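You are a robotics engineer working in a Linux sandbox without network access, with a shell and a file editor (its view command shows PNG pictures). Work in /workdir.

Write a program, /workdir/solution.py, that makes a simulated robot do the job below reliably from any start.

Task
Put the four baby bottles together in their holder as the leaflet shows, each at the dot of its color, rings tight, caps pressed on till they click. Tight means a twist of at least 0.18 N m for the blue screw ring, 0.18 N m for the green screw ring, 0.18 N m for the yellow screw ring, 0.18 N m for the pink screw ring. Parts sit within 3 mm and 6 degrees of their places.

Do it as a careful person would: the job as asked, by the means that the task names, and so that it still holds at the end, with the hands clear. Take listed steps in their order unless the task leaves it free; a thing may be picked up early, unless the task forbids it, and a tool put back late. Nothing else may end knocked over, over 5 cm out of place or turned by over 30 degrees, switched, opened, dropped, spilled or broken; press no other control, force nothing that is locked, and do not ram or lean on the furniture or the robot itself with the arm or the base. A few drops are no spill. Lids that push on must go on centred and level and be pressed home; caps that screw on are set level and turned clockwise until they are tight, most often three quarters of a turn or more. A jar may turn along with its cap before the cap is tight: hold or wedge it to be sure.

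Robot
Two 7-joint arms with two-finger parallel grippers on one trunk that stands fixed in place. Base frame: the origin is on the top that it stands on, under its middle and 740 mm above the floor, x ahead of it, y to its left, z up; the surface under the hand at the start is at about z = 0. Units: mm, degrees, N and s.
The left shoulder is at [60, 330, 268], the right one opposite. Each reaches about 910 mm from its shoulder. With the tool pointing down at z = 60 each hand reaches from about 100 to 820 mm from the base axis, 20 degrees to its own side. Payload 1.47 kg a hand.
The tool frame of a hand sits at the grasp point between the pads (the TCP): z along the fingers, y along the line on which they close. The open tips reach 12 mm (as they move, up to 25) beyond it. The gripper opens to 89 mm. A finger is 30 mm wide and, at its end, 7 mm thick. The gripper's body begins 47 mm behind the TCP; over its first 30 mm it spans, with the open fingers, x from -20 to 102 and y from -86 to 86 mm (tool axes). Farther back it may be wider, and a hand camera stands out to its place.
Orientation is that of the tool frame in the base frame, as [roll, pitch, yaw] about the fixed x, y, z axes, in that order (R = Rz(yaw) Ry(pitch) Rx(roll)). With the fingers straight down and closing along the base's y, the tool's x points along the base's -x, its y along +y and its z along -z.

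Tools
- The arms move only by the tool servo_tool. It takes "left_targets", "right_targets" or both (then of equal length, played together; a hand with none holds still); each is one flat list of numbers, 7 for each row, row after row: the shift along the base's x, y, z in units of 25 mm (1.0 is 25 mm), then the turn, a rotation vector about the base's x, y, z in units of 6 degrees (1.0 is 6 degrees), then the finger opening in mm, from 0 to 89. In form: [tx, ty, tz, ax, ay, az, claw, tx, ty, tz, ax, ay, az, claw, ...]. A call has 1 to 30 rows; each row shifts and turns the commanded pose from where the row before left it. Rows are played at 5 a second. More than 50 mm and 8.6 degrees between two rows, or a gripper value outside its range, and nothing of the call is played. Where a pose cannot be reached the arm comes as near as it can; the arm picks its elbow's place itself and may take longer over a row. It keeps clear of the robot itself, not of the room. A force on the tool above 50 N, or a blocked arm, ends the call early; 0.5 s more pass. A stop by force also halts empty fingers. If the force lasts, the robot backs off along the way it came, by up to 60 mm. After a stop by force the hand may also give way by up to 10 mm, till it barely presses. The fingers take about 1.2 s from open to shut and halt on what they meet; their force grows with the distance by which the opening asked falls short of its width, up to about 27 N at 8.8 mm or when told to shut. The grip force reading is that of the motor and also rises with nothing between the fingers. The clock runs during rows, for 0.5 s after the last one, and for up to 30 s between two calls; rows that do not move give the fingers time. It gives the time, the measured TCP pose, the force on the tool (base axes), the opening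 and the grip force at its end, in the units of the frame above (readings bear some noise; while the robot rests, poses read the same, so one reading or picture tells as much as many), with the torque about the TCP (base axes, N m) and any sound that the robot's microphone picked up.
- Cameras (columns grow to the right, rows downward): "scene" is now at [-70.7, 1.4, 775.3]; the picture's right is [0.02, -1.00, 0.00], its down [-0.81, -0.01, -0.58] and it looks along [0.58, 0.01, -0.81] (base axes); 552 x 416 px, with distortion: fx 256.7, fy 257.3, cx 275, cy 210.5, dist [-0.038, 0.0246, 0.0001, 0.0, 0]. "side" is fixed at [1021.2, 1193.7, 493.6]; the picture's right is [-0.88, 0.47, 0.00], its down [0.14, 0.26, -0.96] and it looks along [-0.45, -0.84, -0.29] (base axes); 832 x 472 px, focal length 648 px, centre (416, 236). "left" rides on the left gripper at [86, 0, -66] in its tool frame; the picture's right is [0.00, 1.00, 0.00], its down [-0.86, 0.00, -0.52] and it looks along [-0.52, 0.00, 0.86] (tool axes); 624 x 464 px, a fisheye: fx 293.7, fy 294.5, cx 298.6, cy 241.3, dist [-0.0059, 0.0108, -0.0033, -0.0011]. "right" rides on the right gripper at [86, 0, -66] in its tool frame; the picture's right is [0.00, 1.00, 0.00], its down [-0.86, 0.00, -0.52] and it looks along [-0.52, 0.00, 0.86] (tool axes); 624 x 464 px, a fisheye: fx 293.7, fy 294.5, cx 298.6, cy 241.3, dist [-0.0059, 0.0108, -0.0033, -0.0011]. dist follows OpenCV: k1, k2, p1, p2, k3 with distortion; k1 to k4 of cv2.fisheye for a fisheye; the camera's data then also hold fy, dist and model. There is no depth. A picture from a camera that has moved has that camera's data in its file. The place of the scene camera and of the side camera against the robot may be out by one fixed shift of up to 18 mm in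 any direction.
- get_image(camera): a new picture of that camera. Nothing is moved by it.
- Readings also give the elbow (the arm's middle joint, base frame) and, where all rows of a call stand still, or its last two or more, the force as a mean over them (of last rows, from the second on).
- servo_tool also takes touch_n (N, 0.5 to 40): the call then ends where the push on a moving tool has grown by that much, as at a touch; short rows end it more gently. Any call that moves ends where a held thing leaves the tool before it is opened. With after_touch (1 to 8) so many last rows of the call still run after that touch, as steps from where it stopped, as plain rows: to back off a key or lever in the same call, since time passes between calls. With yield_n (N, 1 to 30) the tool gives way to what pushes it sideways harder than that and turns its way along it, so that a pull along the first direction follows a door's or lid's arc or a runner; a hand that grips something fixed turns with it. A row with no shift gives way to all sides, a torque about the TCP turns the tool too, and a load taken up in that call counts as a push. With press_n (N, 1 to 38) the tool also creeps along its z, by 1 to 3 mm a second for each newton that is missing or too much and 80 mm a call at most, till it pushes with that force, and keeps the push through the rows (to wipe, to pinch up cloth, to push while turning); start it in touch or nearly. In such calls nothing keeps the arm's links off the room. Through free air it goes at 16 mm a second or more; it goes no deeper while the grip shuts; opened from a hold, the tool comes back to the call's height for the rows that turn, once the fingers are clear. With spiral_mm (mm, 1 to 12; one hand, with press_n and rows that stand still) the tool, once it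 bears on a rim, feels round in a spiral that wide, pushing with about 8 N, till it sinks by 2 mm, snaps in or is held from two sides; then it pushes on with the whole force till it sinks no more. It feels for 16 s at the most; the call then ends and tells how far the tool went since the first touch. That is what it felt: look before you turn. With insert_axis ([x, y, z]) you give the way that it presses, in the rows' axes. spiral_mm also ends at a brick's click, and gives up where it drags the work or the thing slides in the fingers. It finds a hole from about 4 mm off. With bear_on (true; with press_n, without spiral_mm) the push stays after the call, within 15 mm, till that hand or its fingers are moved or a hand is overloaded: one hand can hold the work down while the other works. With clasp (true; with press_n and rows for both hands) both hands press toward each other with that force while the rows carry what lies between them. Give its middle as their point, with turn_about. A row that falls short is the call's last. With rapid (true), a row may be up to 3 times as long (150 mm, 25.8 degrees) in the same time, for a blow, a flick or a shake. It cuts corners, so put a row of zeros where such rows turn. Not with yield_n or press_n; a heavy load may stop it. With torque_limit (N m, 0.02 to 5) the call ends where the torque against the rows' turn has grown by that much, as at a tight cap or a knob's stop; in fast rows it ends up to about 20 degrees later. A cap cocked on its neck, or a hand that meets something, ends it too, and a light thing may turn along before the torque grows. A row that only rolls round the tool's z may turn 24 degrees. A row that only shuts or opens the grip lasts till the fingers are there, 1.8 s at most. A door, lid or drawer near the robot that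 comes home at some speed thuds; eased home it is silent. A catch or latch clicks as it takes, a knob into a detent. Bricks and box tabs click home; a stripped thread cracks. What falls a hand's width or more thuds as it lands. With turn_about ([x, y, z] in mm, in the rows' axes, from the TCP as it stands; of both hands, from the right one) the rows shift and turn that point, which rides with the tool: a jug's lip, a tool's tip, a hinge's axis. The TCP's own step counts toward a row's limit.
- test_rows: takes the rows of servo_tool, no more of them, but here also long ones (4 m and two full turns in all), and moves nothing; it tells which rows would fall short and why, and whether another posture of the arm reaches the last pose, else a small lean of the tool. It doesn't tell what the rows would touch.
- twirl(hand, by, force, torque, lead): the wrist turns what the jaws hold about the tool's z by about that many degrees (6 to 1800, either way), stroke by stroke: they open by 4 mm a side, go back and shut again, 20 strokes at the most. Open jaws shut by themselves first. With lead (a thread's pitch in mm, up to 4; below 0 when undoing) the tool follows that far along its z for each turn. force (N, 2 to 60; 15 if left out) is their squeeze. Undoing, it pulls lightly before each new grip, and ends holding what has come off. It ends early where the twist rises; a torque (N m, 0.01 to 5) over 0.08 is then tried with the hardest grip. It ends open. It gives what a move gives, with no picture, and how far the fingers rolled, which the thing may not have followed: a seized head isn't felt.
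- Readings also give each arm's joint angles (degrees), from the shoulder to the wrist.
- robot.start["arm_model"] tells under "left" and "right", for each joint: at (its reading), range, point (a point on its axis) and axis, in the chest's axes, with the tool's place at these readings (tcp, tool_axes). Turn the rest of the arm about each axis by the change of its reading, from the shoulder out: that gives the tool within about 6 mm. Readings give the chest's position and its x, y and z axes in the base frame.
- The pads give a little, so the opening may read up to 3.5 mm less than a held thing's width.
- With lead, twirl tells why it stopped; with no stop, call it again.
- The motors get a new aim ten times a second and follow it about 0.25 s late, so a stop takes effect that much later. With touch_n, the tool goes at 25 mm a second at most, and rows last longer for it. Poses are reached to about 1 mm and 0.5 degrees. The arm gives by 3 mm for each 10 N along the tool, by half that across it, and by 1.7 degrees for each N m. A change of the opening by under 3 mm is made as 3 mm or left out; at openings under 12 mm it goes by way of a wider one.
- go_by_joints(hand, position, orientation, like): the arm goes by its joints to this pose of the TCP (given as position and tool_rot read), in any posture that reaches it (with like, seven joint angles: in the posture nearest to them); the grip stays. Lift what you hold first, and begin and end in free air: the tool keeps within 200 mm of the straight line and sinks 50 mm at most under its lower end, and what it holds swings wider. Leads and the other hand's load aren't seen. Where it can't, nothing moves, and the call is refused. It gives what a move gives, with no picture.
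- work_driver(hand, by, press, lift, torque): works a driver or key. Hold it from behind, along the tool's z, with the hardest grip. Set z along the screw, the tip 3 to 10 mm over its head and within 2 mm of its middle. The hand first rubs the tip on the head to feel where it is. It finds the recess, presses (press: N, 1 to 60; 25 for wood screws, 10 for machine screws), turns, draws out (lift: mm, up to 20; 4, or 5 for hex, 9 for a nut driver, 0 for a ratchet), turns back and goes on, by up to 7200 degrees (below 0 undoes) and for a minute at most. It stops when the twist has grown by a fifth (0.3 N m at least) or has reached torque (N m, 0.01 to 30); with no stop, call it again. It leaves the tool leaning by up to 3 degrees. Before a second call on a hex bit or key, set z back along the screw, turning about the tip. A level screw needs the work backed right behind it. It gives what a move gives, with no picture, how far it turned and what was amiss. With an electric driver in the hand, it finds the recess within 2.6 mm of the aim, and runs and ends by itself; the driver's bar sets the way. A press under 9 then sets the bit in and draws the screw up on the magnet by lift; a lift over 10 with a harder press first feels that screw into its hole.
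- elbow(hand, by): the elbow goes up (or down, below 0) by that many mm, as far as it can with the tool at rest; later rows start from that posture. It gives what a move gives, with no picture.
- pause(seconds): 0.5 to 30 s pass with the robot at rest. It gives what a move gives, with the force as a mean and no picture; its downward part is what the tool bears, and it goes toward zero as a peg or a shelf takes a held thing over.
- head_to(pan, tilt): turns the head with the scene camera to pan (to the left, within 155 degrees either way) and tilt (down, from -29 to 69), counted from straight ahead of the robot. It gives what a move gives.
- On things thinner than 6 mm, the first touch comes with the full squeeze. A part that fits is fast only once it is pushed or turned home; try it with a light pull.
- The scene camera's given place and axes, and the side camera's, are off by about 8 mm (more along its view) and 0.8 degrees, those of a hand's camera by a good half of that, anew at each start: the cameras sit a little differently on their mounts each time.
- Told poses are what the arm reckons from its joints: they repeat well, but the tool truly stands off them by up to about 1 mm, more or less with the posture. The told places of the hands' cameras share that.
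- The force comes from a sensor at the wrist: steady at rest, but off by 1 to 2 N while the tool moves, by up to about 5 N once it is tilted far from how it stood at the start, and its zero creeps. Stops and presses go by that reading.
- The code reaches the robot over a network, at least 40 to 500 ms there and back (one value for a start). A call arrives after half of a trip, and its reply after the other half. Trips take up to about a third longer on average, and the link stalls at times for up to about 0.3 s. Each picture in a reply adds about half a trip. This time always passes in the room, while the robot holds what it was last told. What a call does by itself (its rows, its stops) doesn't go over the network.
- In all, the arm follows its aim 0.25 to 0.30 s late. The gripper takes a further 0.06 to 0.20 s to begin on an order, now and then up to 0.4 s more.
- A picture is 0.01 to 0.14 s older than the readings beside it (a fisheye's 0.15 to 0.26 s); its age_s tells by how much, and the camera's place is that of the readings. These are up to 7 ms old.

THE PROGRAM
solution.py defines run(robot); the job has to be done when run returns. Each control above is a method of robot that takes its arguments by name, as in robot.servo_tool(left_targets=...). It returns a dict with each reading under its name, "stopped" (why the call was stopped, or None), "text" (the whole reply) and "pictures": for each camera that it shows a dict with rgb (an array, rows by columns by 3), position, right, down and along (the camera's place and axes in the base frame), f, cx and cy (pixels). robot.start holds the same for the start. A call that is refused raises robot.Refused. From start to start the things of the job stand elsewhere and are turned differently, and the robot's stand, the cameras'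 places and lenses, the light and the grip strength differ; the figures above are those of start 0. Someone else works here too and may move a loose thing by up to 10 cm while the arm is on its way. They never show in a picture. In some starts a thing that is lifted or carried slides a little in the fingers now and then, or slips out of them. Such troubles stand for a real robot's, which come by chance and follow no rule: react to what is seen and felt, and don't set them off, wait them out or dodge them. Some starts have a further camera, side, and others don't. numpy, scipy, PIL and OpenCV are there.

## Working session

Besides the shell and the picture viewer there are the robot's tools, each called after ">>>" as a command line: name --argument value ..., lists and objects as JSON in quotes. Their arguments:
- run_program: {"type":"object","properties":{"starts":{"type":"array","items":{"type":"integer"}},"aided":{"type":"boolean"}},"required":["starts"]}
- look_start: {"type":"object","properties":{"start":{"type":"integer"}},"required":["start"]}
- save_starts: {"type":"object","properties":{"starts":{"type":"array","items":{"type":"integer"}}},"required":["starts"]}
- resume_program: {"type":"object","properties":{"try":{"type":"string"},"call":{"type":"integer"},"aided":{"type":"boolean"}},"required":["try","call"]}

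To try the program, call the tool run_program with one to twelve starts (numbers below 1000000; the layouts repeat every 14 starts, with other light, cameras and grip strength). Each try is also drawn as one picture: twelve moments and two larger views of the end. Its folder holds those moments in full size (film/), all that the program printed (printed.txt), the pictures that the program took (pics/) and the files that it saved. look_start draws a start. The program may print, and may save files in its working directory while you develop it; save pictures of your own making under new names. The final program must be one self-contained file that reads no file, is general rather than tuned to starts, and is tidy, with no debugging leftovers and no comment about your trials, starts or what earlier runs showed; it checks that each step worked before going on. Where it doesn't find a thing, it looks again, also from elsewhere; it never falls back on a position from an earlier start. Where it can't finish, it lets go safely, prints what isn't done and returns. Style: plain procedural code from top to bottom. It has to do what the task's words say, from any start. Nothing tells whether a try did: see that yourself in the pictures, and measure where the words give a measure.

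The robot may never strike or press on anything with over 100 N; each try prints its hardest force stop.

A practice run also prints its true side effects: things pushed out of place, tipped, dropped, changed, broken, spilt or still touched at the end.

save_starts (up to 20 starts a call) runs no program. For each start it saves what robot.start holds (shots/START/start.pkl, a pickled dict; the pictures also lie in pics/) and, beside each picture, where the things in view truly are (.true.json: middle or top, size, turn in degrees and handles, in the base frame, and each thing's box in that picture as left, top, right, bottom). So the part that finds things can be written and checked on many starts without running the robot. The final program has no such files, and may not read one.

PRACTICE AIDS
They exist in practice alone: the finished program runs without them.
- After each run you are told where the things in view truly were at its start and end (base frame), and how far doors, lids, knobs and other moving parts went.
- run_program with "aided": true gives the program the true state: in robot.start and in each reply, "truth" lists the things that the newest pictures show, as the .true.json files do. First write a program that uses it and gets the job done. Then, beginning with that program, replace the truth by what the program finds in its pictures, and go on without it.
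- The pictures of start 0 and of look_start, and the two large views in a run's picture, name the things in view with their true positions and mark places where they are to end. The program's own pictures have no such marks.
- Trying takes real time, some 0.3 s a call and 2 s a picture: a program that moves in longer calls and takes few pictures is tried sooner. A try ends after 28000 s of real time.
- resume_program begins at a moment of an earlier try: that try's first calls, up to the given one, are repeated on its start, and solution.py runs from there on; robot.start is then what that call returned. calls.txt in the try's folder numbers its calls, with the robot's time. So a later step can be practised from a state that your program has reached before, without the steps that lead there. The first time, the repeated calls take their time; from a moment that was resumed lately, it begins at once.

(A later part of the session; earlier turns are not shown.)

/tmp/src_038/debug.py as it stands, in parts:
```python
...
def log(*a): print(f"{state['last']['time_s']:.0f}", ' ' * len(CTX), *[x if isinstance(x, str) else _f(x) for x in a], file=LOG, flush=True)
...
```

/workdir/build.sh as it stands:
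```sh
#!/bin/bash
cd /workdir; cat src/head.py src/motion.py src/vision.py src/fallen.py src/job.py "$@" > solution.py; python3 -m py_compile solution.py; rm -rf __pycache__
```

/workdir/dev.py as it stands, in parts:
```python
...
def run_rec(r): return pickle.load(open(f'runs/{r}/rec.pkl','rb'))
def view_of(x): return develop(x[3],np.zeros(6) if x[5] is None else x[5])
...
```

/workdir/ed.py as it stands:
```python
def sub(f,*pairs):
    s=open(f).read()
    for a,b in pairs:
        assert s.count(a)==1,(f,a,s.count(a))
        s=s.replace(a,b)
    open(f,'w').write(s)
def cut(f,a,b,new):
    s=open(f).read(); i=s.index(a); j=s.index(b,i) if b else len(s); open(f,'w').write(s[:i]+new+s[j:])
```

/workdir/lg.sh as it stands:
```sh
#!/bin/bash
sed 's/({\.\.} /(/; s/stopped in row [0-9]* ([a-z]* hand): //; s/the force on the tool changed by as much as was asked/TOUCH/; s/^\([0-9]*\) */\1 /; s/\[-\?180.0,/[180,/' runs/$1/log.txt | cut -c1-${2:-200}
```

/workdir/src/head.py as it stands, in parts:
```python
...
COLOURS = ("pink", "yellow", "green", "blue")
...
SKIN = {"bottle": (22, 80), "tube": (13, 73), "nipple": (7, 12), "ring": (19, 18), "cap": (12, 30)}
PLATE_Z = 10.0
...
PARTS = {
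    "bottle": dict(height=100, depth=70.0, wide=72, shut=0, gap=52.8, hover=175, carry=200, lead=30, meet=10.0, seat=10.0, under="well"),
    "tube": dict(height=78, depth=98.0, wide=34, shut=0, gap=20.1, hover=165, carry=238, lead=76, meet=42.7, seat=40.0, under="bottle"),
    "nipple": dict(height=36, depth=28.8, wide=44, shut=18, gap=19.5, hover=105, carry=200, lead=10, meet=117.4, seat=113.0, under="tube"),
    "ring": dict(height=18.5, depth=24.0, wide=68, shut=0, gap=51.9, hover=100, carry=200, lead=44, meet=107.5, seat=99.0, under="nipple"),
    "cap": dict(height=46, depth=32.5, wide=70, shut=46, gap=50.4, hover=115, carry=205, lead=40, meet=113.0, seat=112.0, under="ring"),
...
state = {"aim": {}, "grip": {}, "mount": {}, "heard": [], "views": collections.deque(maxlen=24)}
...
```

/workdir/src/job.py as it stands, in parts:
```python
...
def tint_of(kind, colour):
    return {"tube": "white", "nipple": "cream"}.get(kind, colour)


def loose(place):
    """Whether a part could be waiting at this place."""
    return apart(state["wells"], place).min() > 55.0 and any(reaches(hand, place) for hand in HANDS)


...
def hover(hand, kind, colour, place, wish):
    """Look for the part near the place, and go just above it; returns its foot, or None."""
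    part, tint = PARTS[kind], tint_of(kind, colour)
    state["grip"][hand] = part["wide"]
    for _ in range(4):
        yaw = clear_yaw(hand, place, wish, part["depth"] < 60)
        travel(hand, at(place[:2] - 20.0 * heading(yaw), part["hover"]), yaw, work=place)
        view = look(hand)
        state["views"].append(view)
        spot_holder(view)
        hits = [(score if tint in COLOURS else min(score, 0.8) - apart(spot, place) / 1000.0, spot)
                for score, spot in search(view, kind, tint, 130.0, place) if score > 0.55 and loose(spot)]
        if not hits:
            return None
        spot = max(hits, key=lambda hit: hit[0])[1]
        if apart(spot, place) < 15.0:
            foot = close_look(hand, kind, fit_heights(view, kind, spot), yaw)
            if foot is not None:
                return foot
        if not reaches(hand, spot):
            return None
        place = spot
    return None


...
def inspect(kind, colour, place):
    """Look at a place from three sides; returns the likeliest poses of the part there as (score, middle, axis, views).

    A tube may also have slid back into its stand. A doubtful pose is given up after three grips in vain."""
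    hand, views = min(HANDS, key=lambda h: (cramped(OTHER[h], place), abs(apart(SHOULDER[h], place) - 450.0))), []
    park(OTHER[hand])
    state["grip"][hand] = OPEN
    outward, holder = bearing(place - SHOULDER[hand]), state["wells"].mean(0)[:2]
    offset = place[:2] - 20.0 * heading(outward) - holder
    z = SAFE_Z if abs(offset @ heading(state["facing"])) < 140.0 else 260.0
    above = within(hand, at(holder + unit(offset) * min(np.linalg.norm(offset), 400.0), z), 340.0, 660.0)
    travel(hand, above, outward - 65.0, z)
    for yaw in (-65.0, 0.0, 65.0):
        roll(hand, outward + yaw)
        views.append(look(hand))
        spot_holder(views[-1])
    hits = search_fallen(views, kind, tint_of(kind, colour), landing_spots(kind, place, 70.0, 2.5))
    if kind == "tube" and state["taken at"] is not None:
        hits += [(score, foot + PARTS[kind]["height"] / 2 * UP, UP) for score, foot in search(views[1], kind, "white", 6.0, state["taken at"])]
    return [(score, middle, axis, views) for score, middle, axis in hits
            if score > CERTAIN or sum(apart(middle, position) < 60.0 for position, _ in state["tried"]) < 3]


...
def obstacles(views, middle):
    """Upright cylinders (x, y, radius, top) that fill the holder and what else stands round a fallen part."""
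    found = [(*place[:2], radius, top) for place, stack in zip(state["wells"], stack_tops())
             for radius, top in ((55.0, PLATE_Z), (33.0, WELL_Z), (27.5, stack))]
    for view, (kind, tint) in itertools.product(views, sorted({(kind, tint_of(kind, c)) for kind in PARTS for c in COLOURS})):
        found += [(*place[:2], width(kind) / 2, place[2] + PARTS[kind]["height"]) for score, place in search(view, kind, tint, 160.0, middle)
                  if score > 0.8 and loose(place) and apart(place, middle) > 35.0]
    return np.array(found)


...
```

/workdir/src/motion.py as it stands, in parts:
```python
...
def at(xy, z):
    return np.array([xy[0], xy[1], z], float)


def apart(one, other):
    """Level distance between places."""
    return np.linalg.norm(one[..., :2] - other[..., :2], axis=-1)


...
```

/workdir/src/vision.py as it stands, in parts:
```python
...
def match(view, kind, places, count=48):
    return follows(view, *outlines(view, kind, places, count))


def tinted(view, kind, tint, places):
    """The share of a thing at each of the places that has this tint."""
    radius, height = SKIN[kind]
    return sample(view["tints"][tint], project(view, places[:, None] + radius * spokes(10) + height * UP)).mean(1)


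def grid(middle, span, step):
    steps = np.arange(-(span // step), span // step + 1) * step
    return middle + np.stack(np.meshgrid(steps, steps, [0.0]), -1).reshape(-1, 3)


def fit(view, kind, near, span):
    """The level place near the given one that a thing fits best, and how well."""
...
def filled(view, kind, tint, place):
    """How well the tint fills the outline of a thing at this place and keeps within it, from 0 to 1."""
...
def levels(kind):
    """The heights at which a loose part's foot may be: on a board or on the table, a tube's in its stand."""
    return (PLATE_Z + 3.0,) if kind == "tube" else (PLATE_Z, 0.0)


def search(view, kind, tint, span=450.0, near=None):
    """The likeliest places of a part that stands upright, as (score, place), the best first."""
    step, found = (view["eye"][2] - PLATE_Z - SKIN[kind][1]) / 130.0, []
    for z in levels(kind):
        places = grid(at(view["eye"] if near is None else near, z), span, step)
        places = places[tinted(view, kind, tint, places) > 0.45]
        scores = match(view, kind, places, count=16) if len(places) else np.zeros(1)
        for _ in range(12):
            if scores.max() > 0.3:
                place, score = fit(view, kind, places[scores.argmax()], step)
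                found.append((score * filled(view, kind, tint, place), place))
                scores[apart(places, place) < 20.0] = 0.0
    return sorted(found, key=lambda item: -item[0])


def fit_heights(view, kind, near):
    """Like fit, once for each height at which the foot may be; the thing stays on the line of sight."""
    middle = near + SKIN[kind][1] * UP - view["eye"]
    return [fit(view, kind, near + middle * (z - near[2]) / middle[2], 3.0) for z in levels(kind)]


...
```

View /workdir/v/a.png

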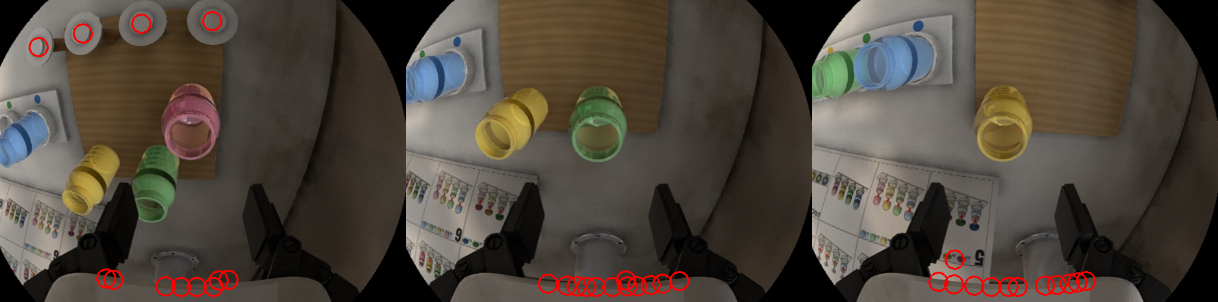

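```bash
cd /workdir; ./lg.sh 041_start196 200 | awk '$1>=575 && $1<=790' | grep -vE '\.(roll|ease|press)|g 58|<fit|>stroke' | sed 's/(the readings are.*//; s/; the commanded.*//' | cut -c1-150 | head -90
```

```text
575 .fingers [463.1,-135.2,142.7] [-179.7,-0.1,31.1] F [-0.6,-0.3,0.6] Mz 0.00 g 46.50 24.00  
582 .stroke [464.2,-133.9,140.3] [180,0.3,-128.8] F [0.8,4.4,21.1] Mz 0.02 g 45.90 24.60  
584 <stroke (None 1.50)
586 .fingers [462.6,-135.8,140.0] [-179.7,-0.2,-129.1] F [-0.1,-0.3,0.1] Mz 0.00 g 57.70 0.10  
591 .fingers [463.1,-134.9,141.1] [-179.9,0.0,30.8] F [-0.8,-0.3,0.6] Mz -0.01 g 47.10 24.50  
599 .stroke [464.7,-133.3,138.0] [180,0.0,-128.8] F [1.1,3.8,23.2] Mz 0.03 g 47.10 24.30  
601 <stroke (None 1.80)
607 .fingers [463.5,-134.4,139.3] [-179.9,0.0,30.5] F [-0.5,0.1,0.6] Mz -0.01 g 47.10 24.00  
614 .stroke [464.1,-133.8,136.3] [180,0.0,-129.1] F [2.3,2.7,20.2] Mz 0.02 g 47.10 24.50  
616 <stroke (None 1.80)
622 .fingers [463.1,-134.5,137.5] [179.9,-0.3,30.9] F [-0.4,-0.1,0.9] Mz -0.01 g 45.90 24.20  
630 .stroke [464.2,-133.7,135.9] [-179.9,0.3,-46.2] F [-0.9,0.6,1.3] Mz 0.00 g 45.90 24.50 nd): the force on the tool passed its limit at 52 N 
630 <stroke (the force on the tool passed its limit at 52 N 
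636 .fingers [462.1,-135.4,137.8] [-179.8,0.0,30.7] F [-0.8,0.4,2.5] Mz -0.01 g 47.10 24.20  
643 .stroke [462.7,-133.9,135.5] [-179.6,0.3,17.6] F [-1.1,0.2,1.7] Mz -0.01 g 47.10 24.70 the torque grew by the amount asked 
643 <stroke (the torque grew by the amount asked
644 .fingers [462.6,-134.0,134.7] [-179.6,0.2,17.6] F [-0.6,-0.1,0.5] Mz 0.00 g 57.70 0.10  
648 .fingers [463.3,-135.8,137.8] [180,-0.4,31.2] F [-0.2,-0.3,0.3] Mz 0.00 g 45.90 24.60  
652 !trouble the push was stopped
653 .fingers [462.8,-134.9,135.2] [-179.8,-0.2,31.1] F [-0.1,-0.3,0.3] Mz 0.00 g 57.40 0.20  
655 >fasten (left ring blue)
656 look 65 left [432.8,-138.7,200.3] q [52.0,26.0,-0.0,87.0,-0.0,67.0,59.0]
656 >screw_ring (left blue [465.9,-134.1,107.5])
659 .fingers [466.4,-134.8,179.2] [180,-0.2,7.8] F [-0.3,-0.4,0.4] Mz -0.01 g 57.40 0.00  
664 .fingers [465.5,-134.1,137.7] [179.9,0.0,31.1] F [-0.2,0.1,0.5] Mz -0.01 g 45.60 24.80  
671 .stroke [465.2,-133.7,135.7] [-179.7,0.2,30.4] F [-0.7,-0.1,1.4] Mz -0.01 g 45.60 24.90 the torque grew by the amount asked 
671 <stroke (the torque grew by the amount asked
676 .fingers [465.8,-134.8,138.2] [180,-0.3,31.1] F [-0.1,-0.4,0.6] Mz -0.01 g 45.60 24.00  
683 .stroke [465.4,-133.5,135.5] [-179.7,0.2,29.2] F [-0.6,-0.2,1.5] Mz 0.00 g 45.60 24.80 the torque grew by the amount asked 
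683 <stroke (the torque grew by the amount asked
688 .fingers [465.8,-133.8,139.0] [180,-0.3,31.1] F [-0.8,0.1,0.6] Mz -0.01 g 45.90 24.20  
695 .stroke [465.7,-133.0,135.6] [-179.6,0.3,28.7] F [-1.0,0.4,2.0] Mz 0.00 g 45.90 24.50 the torque grew by the amount asked 
695 <stroke (the torque grew by the amount asked
700 .fingers [465.9,-134.2,139.3] [179.7,0.0,31.2] F [-0.3,-0.6,0.6] Mz -0.01 g 45.90 24.10  
708 .stroke [465.2,-134.0,137.9] [179.8,0.5,-65.9] F [-0.4,-0.3,1.3] Mz 0.00 g 45.60 24.60 the torque grew by the amount asked 
708 <stroke (the torque grew by the amount asked
714 .fingers [465.6,-133.7,137.8] [179.9,-0.2,31.2] F [0.1,-0.1,0.7] Mz 0.00 g 46.80 24.40  
720 .stroke [466.2,-132.8,135.5] [-179.9,0.3,29.5] F [-1.1,0.7,1.7] Mz 0.01 g 46.80 24.60 the torque grew by the amount asked 
720 <stroke (the torque grew by the amount asked
726 .fingers [465.8,-134.2,138.5] [179.9,-0.1,31.0] F [-0.2,0.0,0.6] Mz 0.00 g 46.80 24.60  
733 .stroke [465.6,-133.2,135.6] [-179.7,0.2,29.6] F [-1.1,0.5,1.9] Mz 0.01 g 46.80 25.50 the torque grew by the amount asked 
733 <stroke (the torque grew by the amount asked
738 .fingers [465.9,-133.6,138.5] [-179.9,-0.2,31.0] F [-0.4,-0.4,0.5] Mz -0.01 g 46.80 23.70  
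745 .stroke [465.8,-133.3,135.8] [-179.6,0.4,29.0] F [-1.3,0.1,1.5] Mz 0.00 g 46.50 24.90 the torque grew by the amount asked 
745 <stroke (the torque grew by the amount asked
745 !trouble the ring did not come tight
747 >fasten (left ring blue)
749 look 66 left [434.1,-138.0,200.2] q [52.0,26.0,-0.0,87.0,-0.0,67.0,59.0]
749 <fasten False
749 >recover (ring blue 40.00)
759 look 67 right [445.8,-141.8,199.9] q [23.0,-6.0,3.0,128.0,0.0,58.0,65.0]
760 look 68 right [445.7,-141.8,199.8] q [26.0,-6.0,0.0,128.0,0.0,58.0,-0.0]
762 look 69 right [445.7,-141.8,199.7] q [28.0,-6.0,-2.0,128.0,-0.0,58.0,-65.0]
762 SF 3 ring 0.73 [463.0,-134.6,110.7] t3 0.50 [460.9,-135.5,106.7] t150 true () cpu2
762 >pick_fallen (right ring [463.0,-134.6,110.7] [-0.0,0.1,1.0] M)
762 PLAN [463.1,-135.1,126.4] z [-0.1,0.3,-10.0] x [-1.2,9.9,0.3] needed 5.00 clear 3.75 n 0
769 .pick_fallen [445.7,-141.8,199.7] [-179.9,0.1,91.1] F [-1.1,-0.4,-0.1] Mz 0.01 g 66.70 0.10  
771 .pick_fallen [463.0,-136.7,220.4] [180,-2.0,97.2] F [-0.7,-0.5,-0.2] Mz 0.00 g 66.70 0.00  
774 .sink [463.0,-136.5,166.3] [180,-1.9,96.7] F [-0.7,-0.5,0.0] Mz 0.01 g 66.70 0.10  
778 .pick_fallen [462.7,-135.3,125.7] [-179.9,-1.9,97.2] F [-1.1,-0.3,0.1] Mz 0.01 g 66.70 0.00  
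779 .fingers [462.7,-135.3,125.9] [-179.9,-1.9,97.2] F [-1.1,-0.5,0.2] Mz 0.00 g 53.90 24.30  
781 .pick_fallen [463.3,-136.0,200.3] [-179.9,-1.9,97.2] F [-0.9,-0.6,-1.1] Mz 0.00 g 53.90 24.30  
781 <pick_fallen 5.00
781 >put_back ()
788 .sink [560.3,1.7,116.2] [179.9,-4.9,96.3] F [-1.1,-0.3,-0.8] Mz -0.01 g 53.90 24.00 TOUCH 
789 .fingers [560.0,2.7,116.3] [179.9,-4.9,96.3] F [-0.9,-0.3,-0.2] Mz 0.00 g 67.90 0.10  
```

```bash
cd /workdir; ./lg.sh 041_start202 200 | awk '$1>=415 && $1<=500 || $1>=545 && $1<=570' | grep -vE '\.(roll|ease|press)|<fit_h|look' | sed 's/(the readings are.*//; s/; the commanded.*//' | cut -c1-130 | head -70; echo; cat runs/03[3-9]*/log.txt runs/04*/log.txt | grep '\.stroke.*torque grew' | sed 's/.*\.stroke \[[^,]*,[^,]*,\([0-9.]*\)\].*/\1/' | awk '{print int($1*2)/2}' | sort -n | uniq -c | awk '{printf "%s×%s ",$2,$1}'; echo; ./lg.sh 041_start196 200 | awk '$1>=960 && $1<=1330' | grep -E '\.stroke|trouble|g 3[0-9]' | cut -c1-40,60-120 | tail -14
```

```text
421 <fit (nipple [544.1,210.0,10.0] 3.00) ([543.9,209.8,10.0] 1.41)
421 <fit (nipple [539.1,208.8,0.0] 3.00) ([539.1,209.0,0.0] 0.76)
421 <hover [543.9,209.8,10.0]
421 >pick (left nipple [543.9,209.8,10.0])
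424 .sink [543.0,209.3,38.0] [179.9,-0.1,-0.1] F [0.3,0.5,-0.3] Mz -0.01 g 44.40 0.00  
426 .fingers [543.1,209.2,38.3] [179.9,-0.1,-0.1] F [0.2,0.5,0.1] Mz -0.01 g 21.20 3.70  
429 >set_on (pink)
432 <fit (tube [362.3,24.3,40.0] 3.00) ([363.1,23.9,40.0] 1.63)
432 <fit (bottle [362.3,24.3,10.0] 3.00) ([361.5,24.1,10.0] 1.11)
436 >lower (left nipple [362.4,23.9,145.7])
437 .sink [361.8,23.5,156.5] [180,-0.1,5.5] F [0.2,0.6,-0.2] Mz -0.02 g 26.10 23.50 TOUCH 
437 <lower 10.80
437 !trouble the nipple met something 11 mm over its place
438 >set_on (pink)
439 <fit (tube [361.1,23.8,40.0] 3.00) ([361.7,23.4,40.0] 1.72)
439 <fit (bottle [361.1,23.8,10.0] 3.00) ([359.9,23.8,10.0] 1.06)
442 >lower (left nipple [361.0,23.4,145.7])
443 .sink [360.6,23.0,155.6] [180,0.0,5.4] F [0.2,0.1,-0.4] Mz -0.01 g 18.30 5.90 TOUCH 
443 <lower 9.90
443 !trouble the nipple met something 10 mm over its place
444 >put_back ()
456 .sink [543.8,211.5,48.1] [179.9,0.0,-0.4] F [0.5,0.5,-0.1] Mz -0.01 g 18.30 6.30  
457 .sink [544.0,211.0,46.6] [-179.8,-0.1,-0.1] F [0.1,0.6,0.2] Mz -0.01 g 19.70 5.20 the held thing left the tool 
458 .fingers [543.9,211.0,46.6] [-179.8,-0.1,-0.1] F [0.2,0.3,-0.2] Mz -0.01 g 34.80 0.00  
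460 >recover (nipple pink 40.00)
468 SF 3 nipple 0.86 [545.4,212.0,29.7] t2 0.56 [559.1,186.0,17.8] t96 true () cpu4
468 >hover (left nipple pink [545.4,212.0,29.7] 40.00)
480 <fit (nipple [545.0,211.4,10.0] 3.00) ([544.6,211.2,10.0] 1.11)
480 <fit (nipple [543.3,208.8,0.0] 3.00) ([541.5,207.2,0.0] 0.78)
480 <hover [544.6,211.2,10.0]
480 >pick (left nipple [544.6,211.2,10.0])
483 .sink [544.7,211.4,38.7] [-179.7,-0.3,40.5] F [0.4,0.1,-0.2] Mz -0.01 g 43.50 0.00  
484 .fingers [544.8,211.4,38.9] [-179.7,-0.3,40.5] F [0.5,0.0,0.4] Mz -0.01 g 19.70 4.40  
487 >set_on (pink)
488 <fit (tube [362.4,24.2,40.0] 3.00) ([363.6,23.8,40.0] 1.65)
488 <fit (bottle [362.4,24.2,10.0] 3.00) ([362.0,24.0,10.0] 1.10)
491 >lower (left nipple [364.0,23.9,146.3])
492 .sink [363.7,24.1,150.2] [180,0.0,5.2] F [0.1,0.4,-0.4] Mz -0.01 g 19.70 4.10  
494 .sink [364.2,24.0,146.8] [180,0.0,5.2] F [0.5,0.4,-0.2] Mz -0.01 g 19.70 4.40  
494 <lower 0.50
495 .fingers [364.2,24.0,146.8] [180,0.0,5.2] F [0.4,0.6,-0.1] Mz -0.01 g 33.60 0.00  
496 >fasten (left nipple pink)
499 <fit (nipple [361.8,23.9,113.0] 3.00) ([362.6,23.7,113.0] 1.52)
499 <fit (tube [361.8,23.9,40.0] 3.00) ([362.0,23.9,40.0] 0.67)
499 <fasten True
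499 >mount (nipple green)
499 >hover (left nipple green [544.2,377.3,10.0] 0.00)
546 .fingers [543.5,126.1,39.7] [180,-0.1,-0.9] F [0.2,0.2,-0.4] Mz -0.01 g 21.50 4.80  
549 >set_on (yellow)
552 <fit (tube [370.1,-60.1,40.0] 3.00) ([370.5,-60.5,40.0] 1.60)
552 <fit (bottle [370.1,-60.1,10.0] 3.00) ([368.7,-59.9,10.0] 1.08)
555 >lower (left nipple [370.4,-60.5,147.1])
556 .sink [370.8,-61.2,156.7] [179.8,-0.1,5.6] F [0.1,0.6,-0.5] Mz -0.01 g 19.10 5.30 TOUCH 
556 <lower 9.60
556 !trouble the nipple met something 10 mm over its place
558 >set_on (yellow)
558 <fit (tube [369.1,-60.8,40.0] 3.00) ([369.5,-61.0,40.0] 1.62)
558 <fit (bottle [369.1,-60.8,10.0] 3.00) ([367.7,-60.4,10.0] 1.03)
561 >lower (left nipple [369.3,-61.0,147.1])
562 .sink [369.2,-61.5,156.0] [180,0.0,5.6] F [0.3,0.4,-0.3] Mz -0.01 g 19.10 5.00 TOUCH 
562 <lower 8.90
564 .fingers [369.2,-61.5,156.0] [180,0.0,5.6] F [0.3,0.5,-0.4] Mz -0.01 g 35.70 0.00  
565 >fasten (left nipple yellow)
567 <fit (nipple [369.6,-59.8,113.0] 3.00) ([368.6,-63.6,113.0] 0.89)
567 <fit (tube [369.6,-59.8,40.0] 3.00) ([371.0,-59.8,40.0] 0.62)
567 <fasten True
567 >mount (ring blue)
567 >hover (left ring blue [460.0,294.2,10.0] 0.00)

133.5×7 134×21 134.5×62 135×27 135.5×13 137×3 137.5×5 139×1 
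1157 .stroke [433.9,119.7,137.6] [-179.6-0.2,1.3] Mz 0.00 g 45.60 24.50 the torque grew by the amount
1169 .stroke [433.1,120.0,137.3] [-179.9,-0.2,1.4] Mz 0.02 g 47.10 24.90 the torque grew by the amoun
1183 .stroke [433.5,119.9,135.3] [-179.7-0.5,2.7] Mz 0.01 g 45.60 24.60 the torque grew by the amount
1194 .stroke [433.5,120.1,135.5] [-179.7-0.3,2.3] Mz 0.00 g 45.60 24.90 the torque grew by the amount
1204 .stroke [433.6,120.2,137.8] [-179.6-0.7,1.3] Mz 0.00 g 45.60 24.40 the torque grew by the amount
1216 .stroke [433.2,120.0,137.5] [-179.8,-0.4,1.7] Mz 0.01 g 47.10 24.90 the torque grew by the amoun
1229 .stroke [433.7,120.4,135.3] [-179.7-0.3,2.6] Mz 0.01 g 47.10 25.30 the torque grew by the amount
1229 !trouble the ring did not come tigh
1248 .stroke [433.2,119.8,135.4] [-179.7-0.6,1.9] Mz 0.01 g 46.80 25.30 the torque grew by the amount
1258 .stroke [433.5,119.6,137.6] [-179.7,-0.2,1.1] Mz 0.01 g 46.80 25.00 the torque grew by the amoun
1270 .stroke [433.3,120.0,137.2] [179.9,-0.5,1.5] Mz 0.02 g 47.10 24.40 the torque grew by the amount
1284 .stroke [433.0,119.1,135.5] [-179.6-0.1,2.6] Mz 0.01 g 47.10 24.60 the torque grew by the amount
1290 .fingers [435.0,118.3,142.9] [179.6-0.2,1.3] Mz 0.00 g 38.40 24.80 the held thing left the tool 
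1301 .stroke [433.3,119.9,135.3] [-179.60.1,2.6] Mz 0.01 g 47.10 24.40 the torque grew by the amount 
```

```bash
cd /workdir; cp -r src /tmp/src_041; cat > /tmp/e43.py <<'E'
from ed import *
cut('src/vision.py','def search(view','def fit_heights(','''def search(view, kind, tint, near=None, span=500.0):
    """The likeliest places of a part that stands upright, as (score, place), the best first. Flat sights are left out."""
    height, found = view["eye"][2] - PLATE_Z - SKIN[kind][1], []
    for z in levels(kind):
        places = grid(at(view["eye"] if near is None else near, z), span, height / 130.0)
        places = places[apart(places, view["eye"]) < 1.35 * height]
        scores = np.zeros(len(places))
        for first in range(0, len(places), 4000):
            likely = first + np.flatnonzero(tinted(view, kind, tint, places[first:first + 4000]) > 0.45)
            scores[likely] = match(view, kind, places[likely], count=16) if len(likely) else 0.0
        for _ in range(12):
            if scores.max(initial=0.0) > 0.3:
                place, score = fit(view, kind, places[scores.argmax()], height / 130.0)
                found.append((score * filled(view, kind, tint, place), place))
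                scores[apart(places, place) < 20.0] = 0.0
    return sorted(found, key=lambda item: -item[0])


''')
sub('src/job.py',
('search(view, kind, tint, 130.0, place)','search(view, kind, tint, place, 130.0)'),
('search(views[1], kind, "white", 6.0, state["taken at"])','search(views[1], kind, "white", state["taken at"], 6.0)'),
('search(view, kind, tint, 160.0, middle)','search(view, kind, tint, middle, 160.0)'))
E
./py /tmp/e43.py; cat > /tmp/t_s.py <<'E'
from dev import *
import resource,re,collections,time
S=collections.defaultdict(list); t0=time.time()
for run in ('041_start199','041_start192','041_start195','040_start271','041_start193'):
    R=run_rec(run); L=open(f'runs/{run}/log.txt').read().split('\n'); picks=[]; n=0; job=None
    for l in L:
        m=re.search(r' look (\d+)',l); n=int(m[1]) if m else n
        m=re.search(r'>mount \((\w+) (\w+)',l); job=m.groups() if m else job
        m=re.search(r'>pick \(\w+ (\w+) \[(.*)\]',l)
        if m: picks.append((m[1],tint_of(*job),np.array(eval(m[2])),n))
    W=[x[6] for x in R if x[6] is not None][-1]; state['wells']=W
    for i,x in enumerate(R):
        if not(x[0] and x[0][-1]=='hover' and x[4][0][2]>PARTS[x[1][0]]['hover']-4 or x[4][0][2]>310): continue
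        v=view_of(x); order=list(PARTS); cur=order.index(x[1][0]) if x[1] else 0
        for kind in order[cur:cur+2]:
            for tint in sorted({tint_of(kind,c) for c in COLOURS}):
                for s,p in search(v,kind,tint):
                    if s<0.5 or not loose(p): continue
                    d=min([apart(p,q) for k,t,q,n in picks if k==kind and t==tint and n>=i]+[999])
                    if d<4: S[kind,'true'].append(s)
                    elif d>25: S[kind,'false'].append((round(float(s),2),int(p[0]-W[:,0].mean())))
for k in PARTS:
    print(k,'true',np.percentile(S[k,'true'],[0,5,25,50]).round(2),len(S[k,'true']),'false',len(S[k,'false']),sorted(S[k,'false'])[::-1][:14])
print(resource.getrusage(0).ru_maxrss/1e3,time.time()-t0)
E
./py /tmp/t_s.py
```

```text
bottle true [0.6  0.76 0.93 1.18] 66 false 62 [(0.74, 57), (0.73, 59), (0.71, 54), (0.7, 59), (0.7, 57), (0.69, 56), (0.68, 58), (0.68, 55), (0.68, 30), (0.67, 54), (0.66, 85), (0.66, 85), (0.65, 95), (0.65, 30)]
tube true [0.79 1.04 1.55 1.69] 100 false 39 [(0.92, 11), (0.82, 25), (0.8, 26), (0.71, 24), (0.7, 33), (0.67, 32), (0.65, 41), (0.64, 42), (0.64, 25), (0.62, 40), (0.61, 17), (0.6, 75), (0.6, 32), (0.6, 16)]
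nipple true [0.63 0.79 1.04 1.29] 62 false 51 [(0.71, -41), (0.66, -53), (0.61, -52), (0.6, 4), (0.59, -53), (0.58, -6), (0.57, -14), (0.57, -40), (0.56, -14), (0.56, -41), (0.56, -53), (0.56, -56), (0.55, -2), (0.55, -12)]
ring true [0.74 0.92 1.3  1.54] 98 false 0 []
cap true [0.51 0.9  1.18 1.31] 72 false 42 [(0.93, 21), (0.89, 75), (0.89, 69), (0.8, 69), (0.75, 34), (0.67, 8), (0.66, 76), (0.65, 63), (0.64, 42), (0.64, 41), (0.64, 22), (0.61, 69), (0.61, 41), (0.61, 28)]
328.888 103.96735525131226
```

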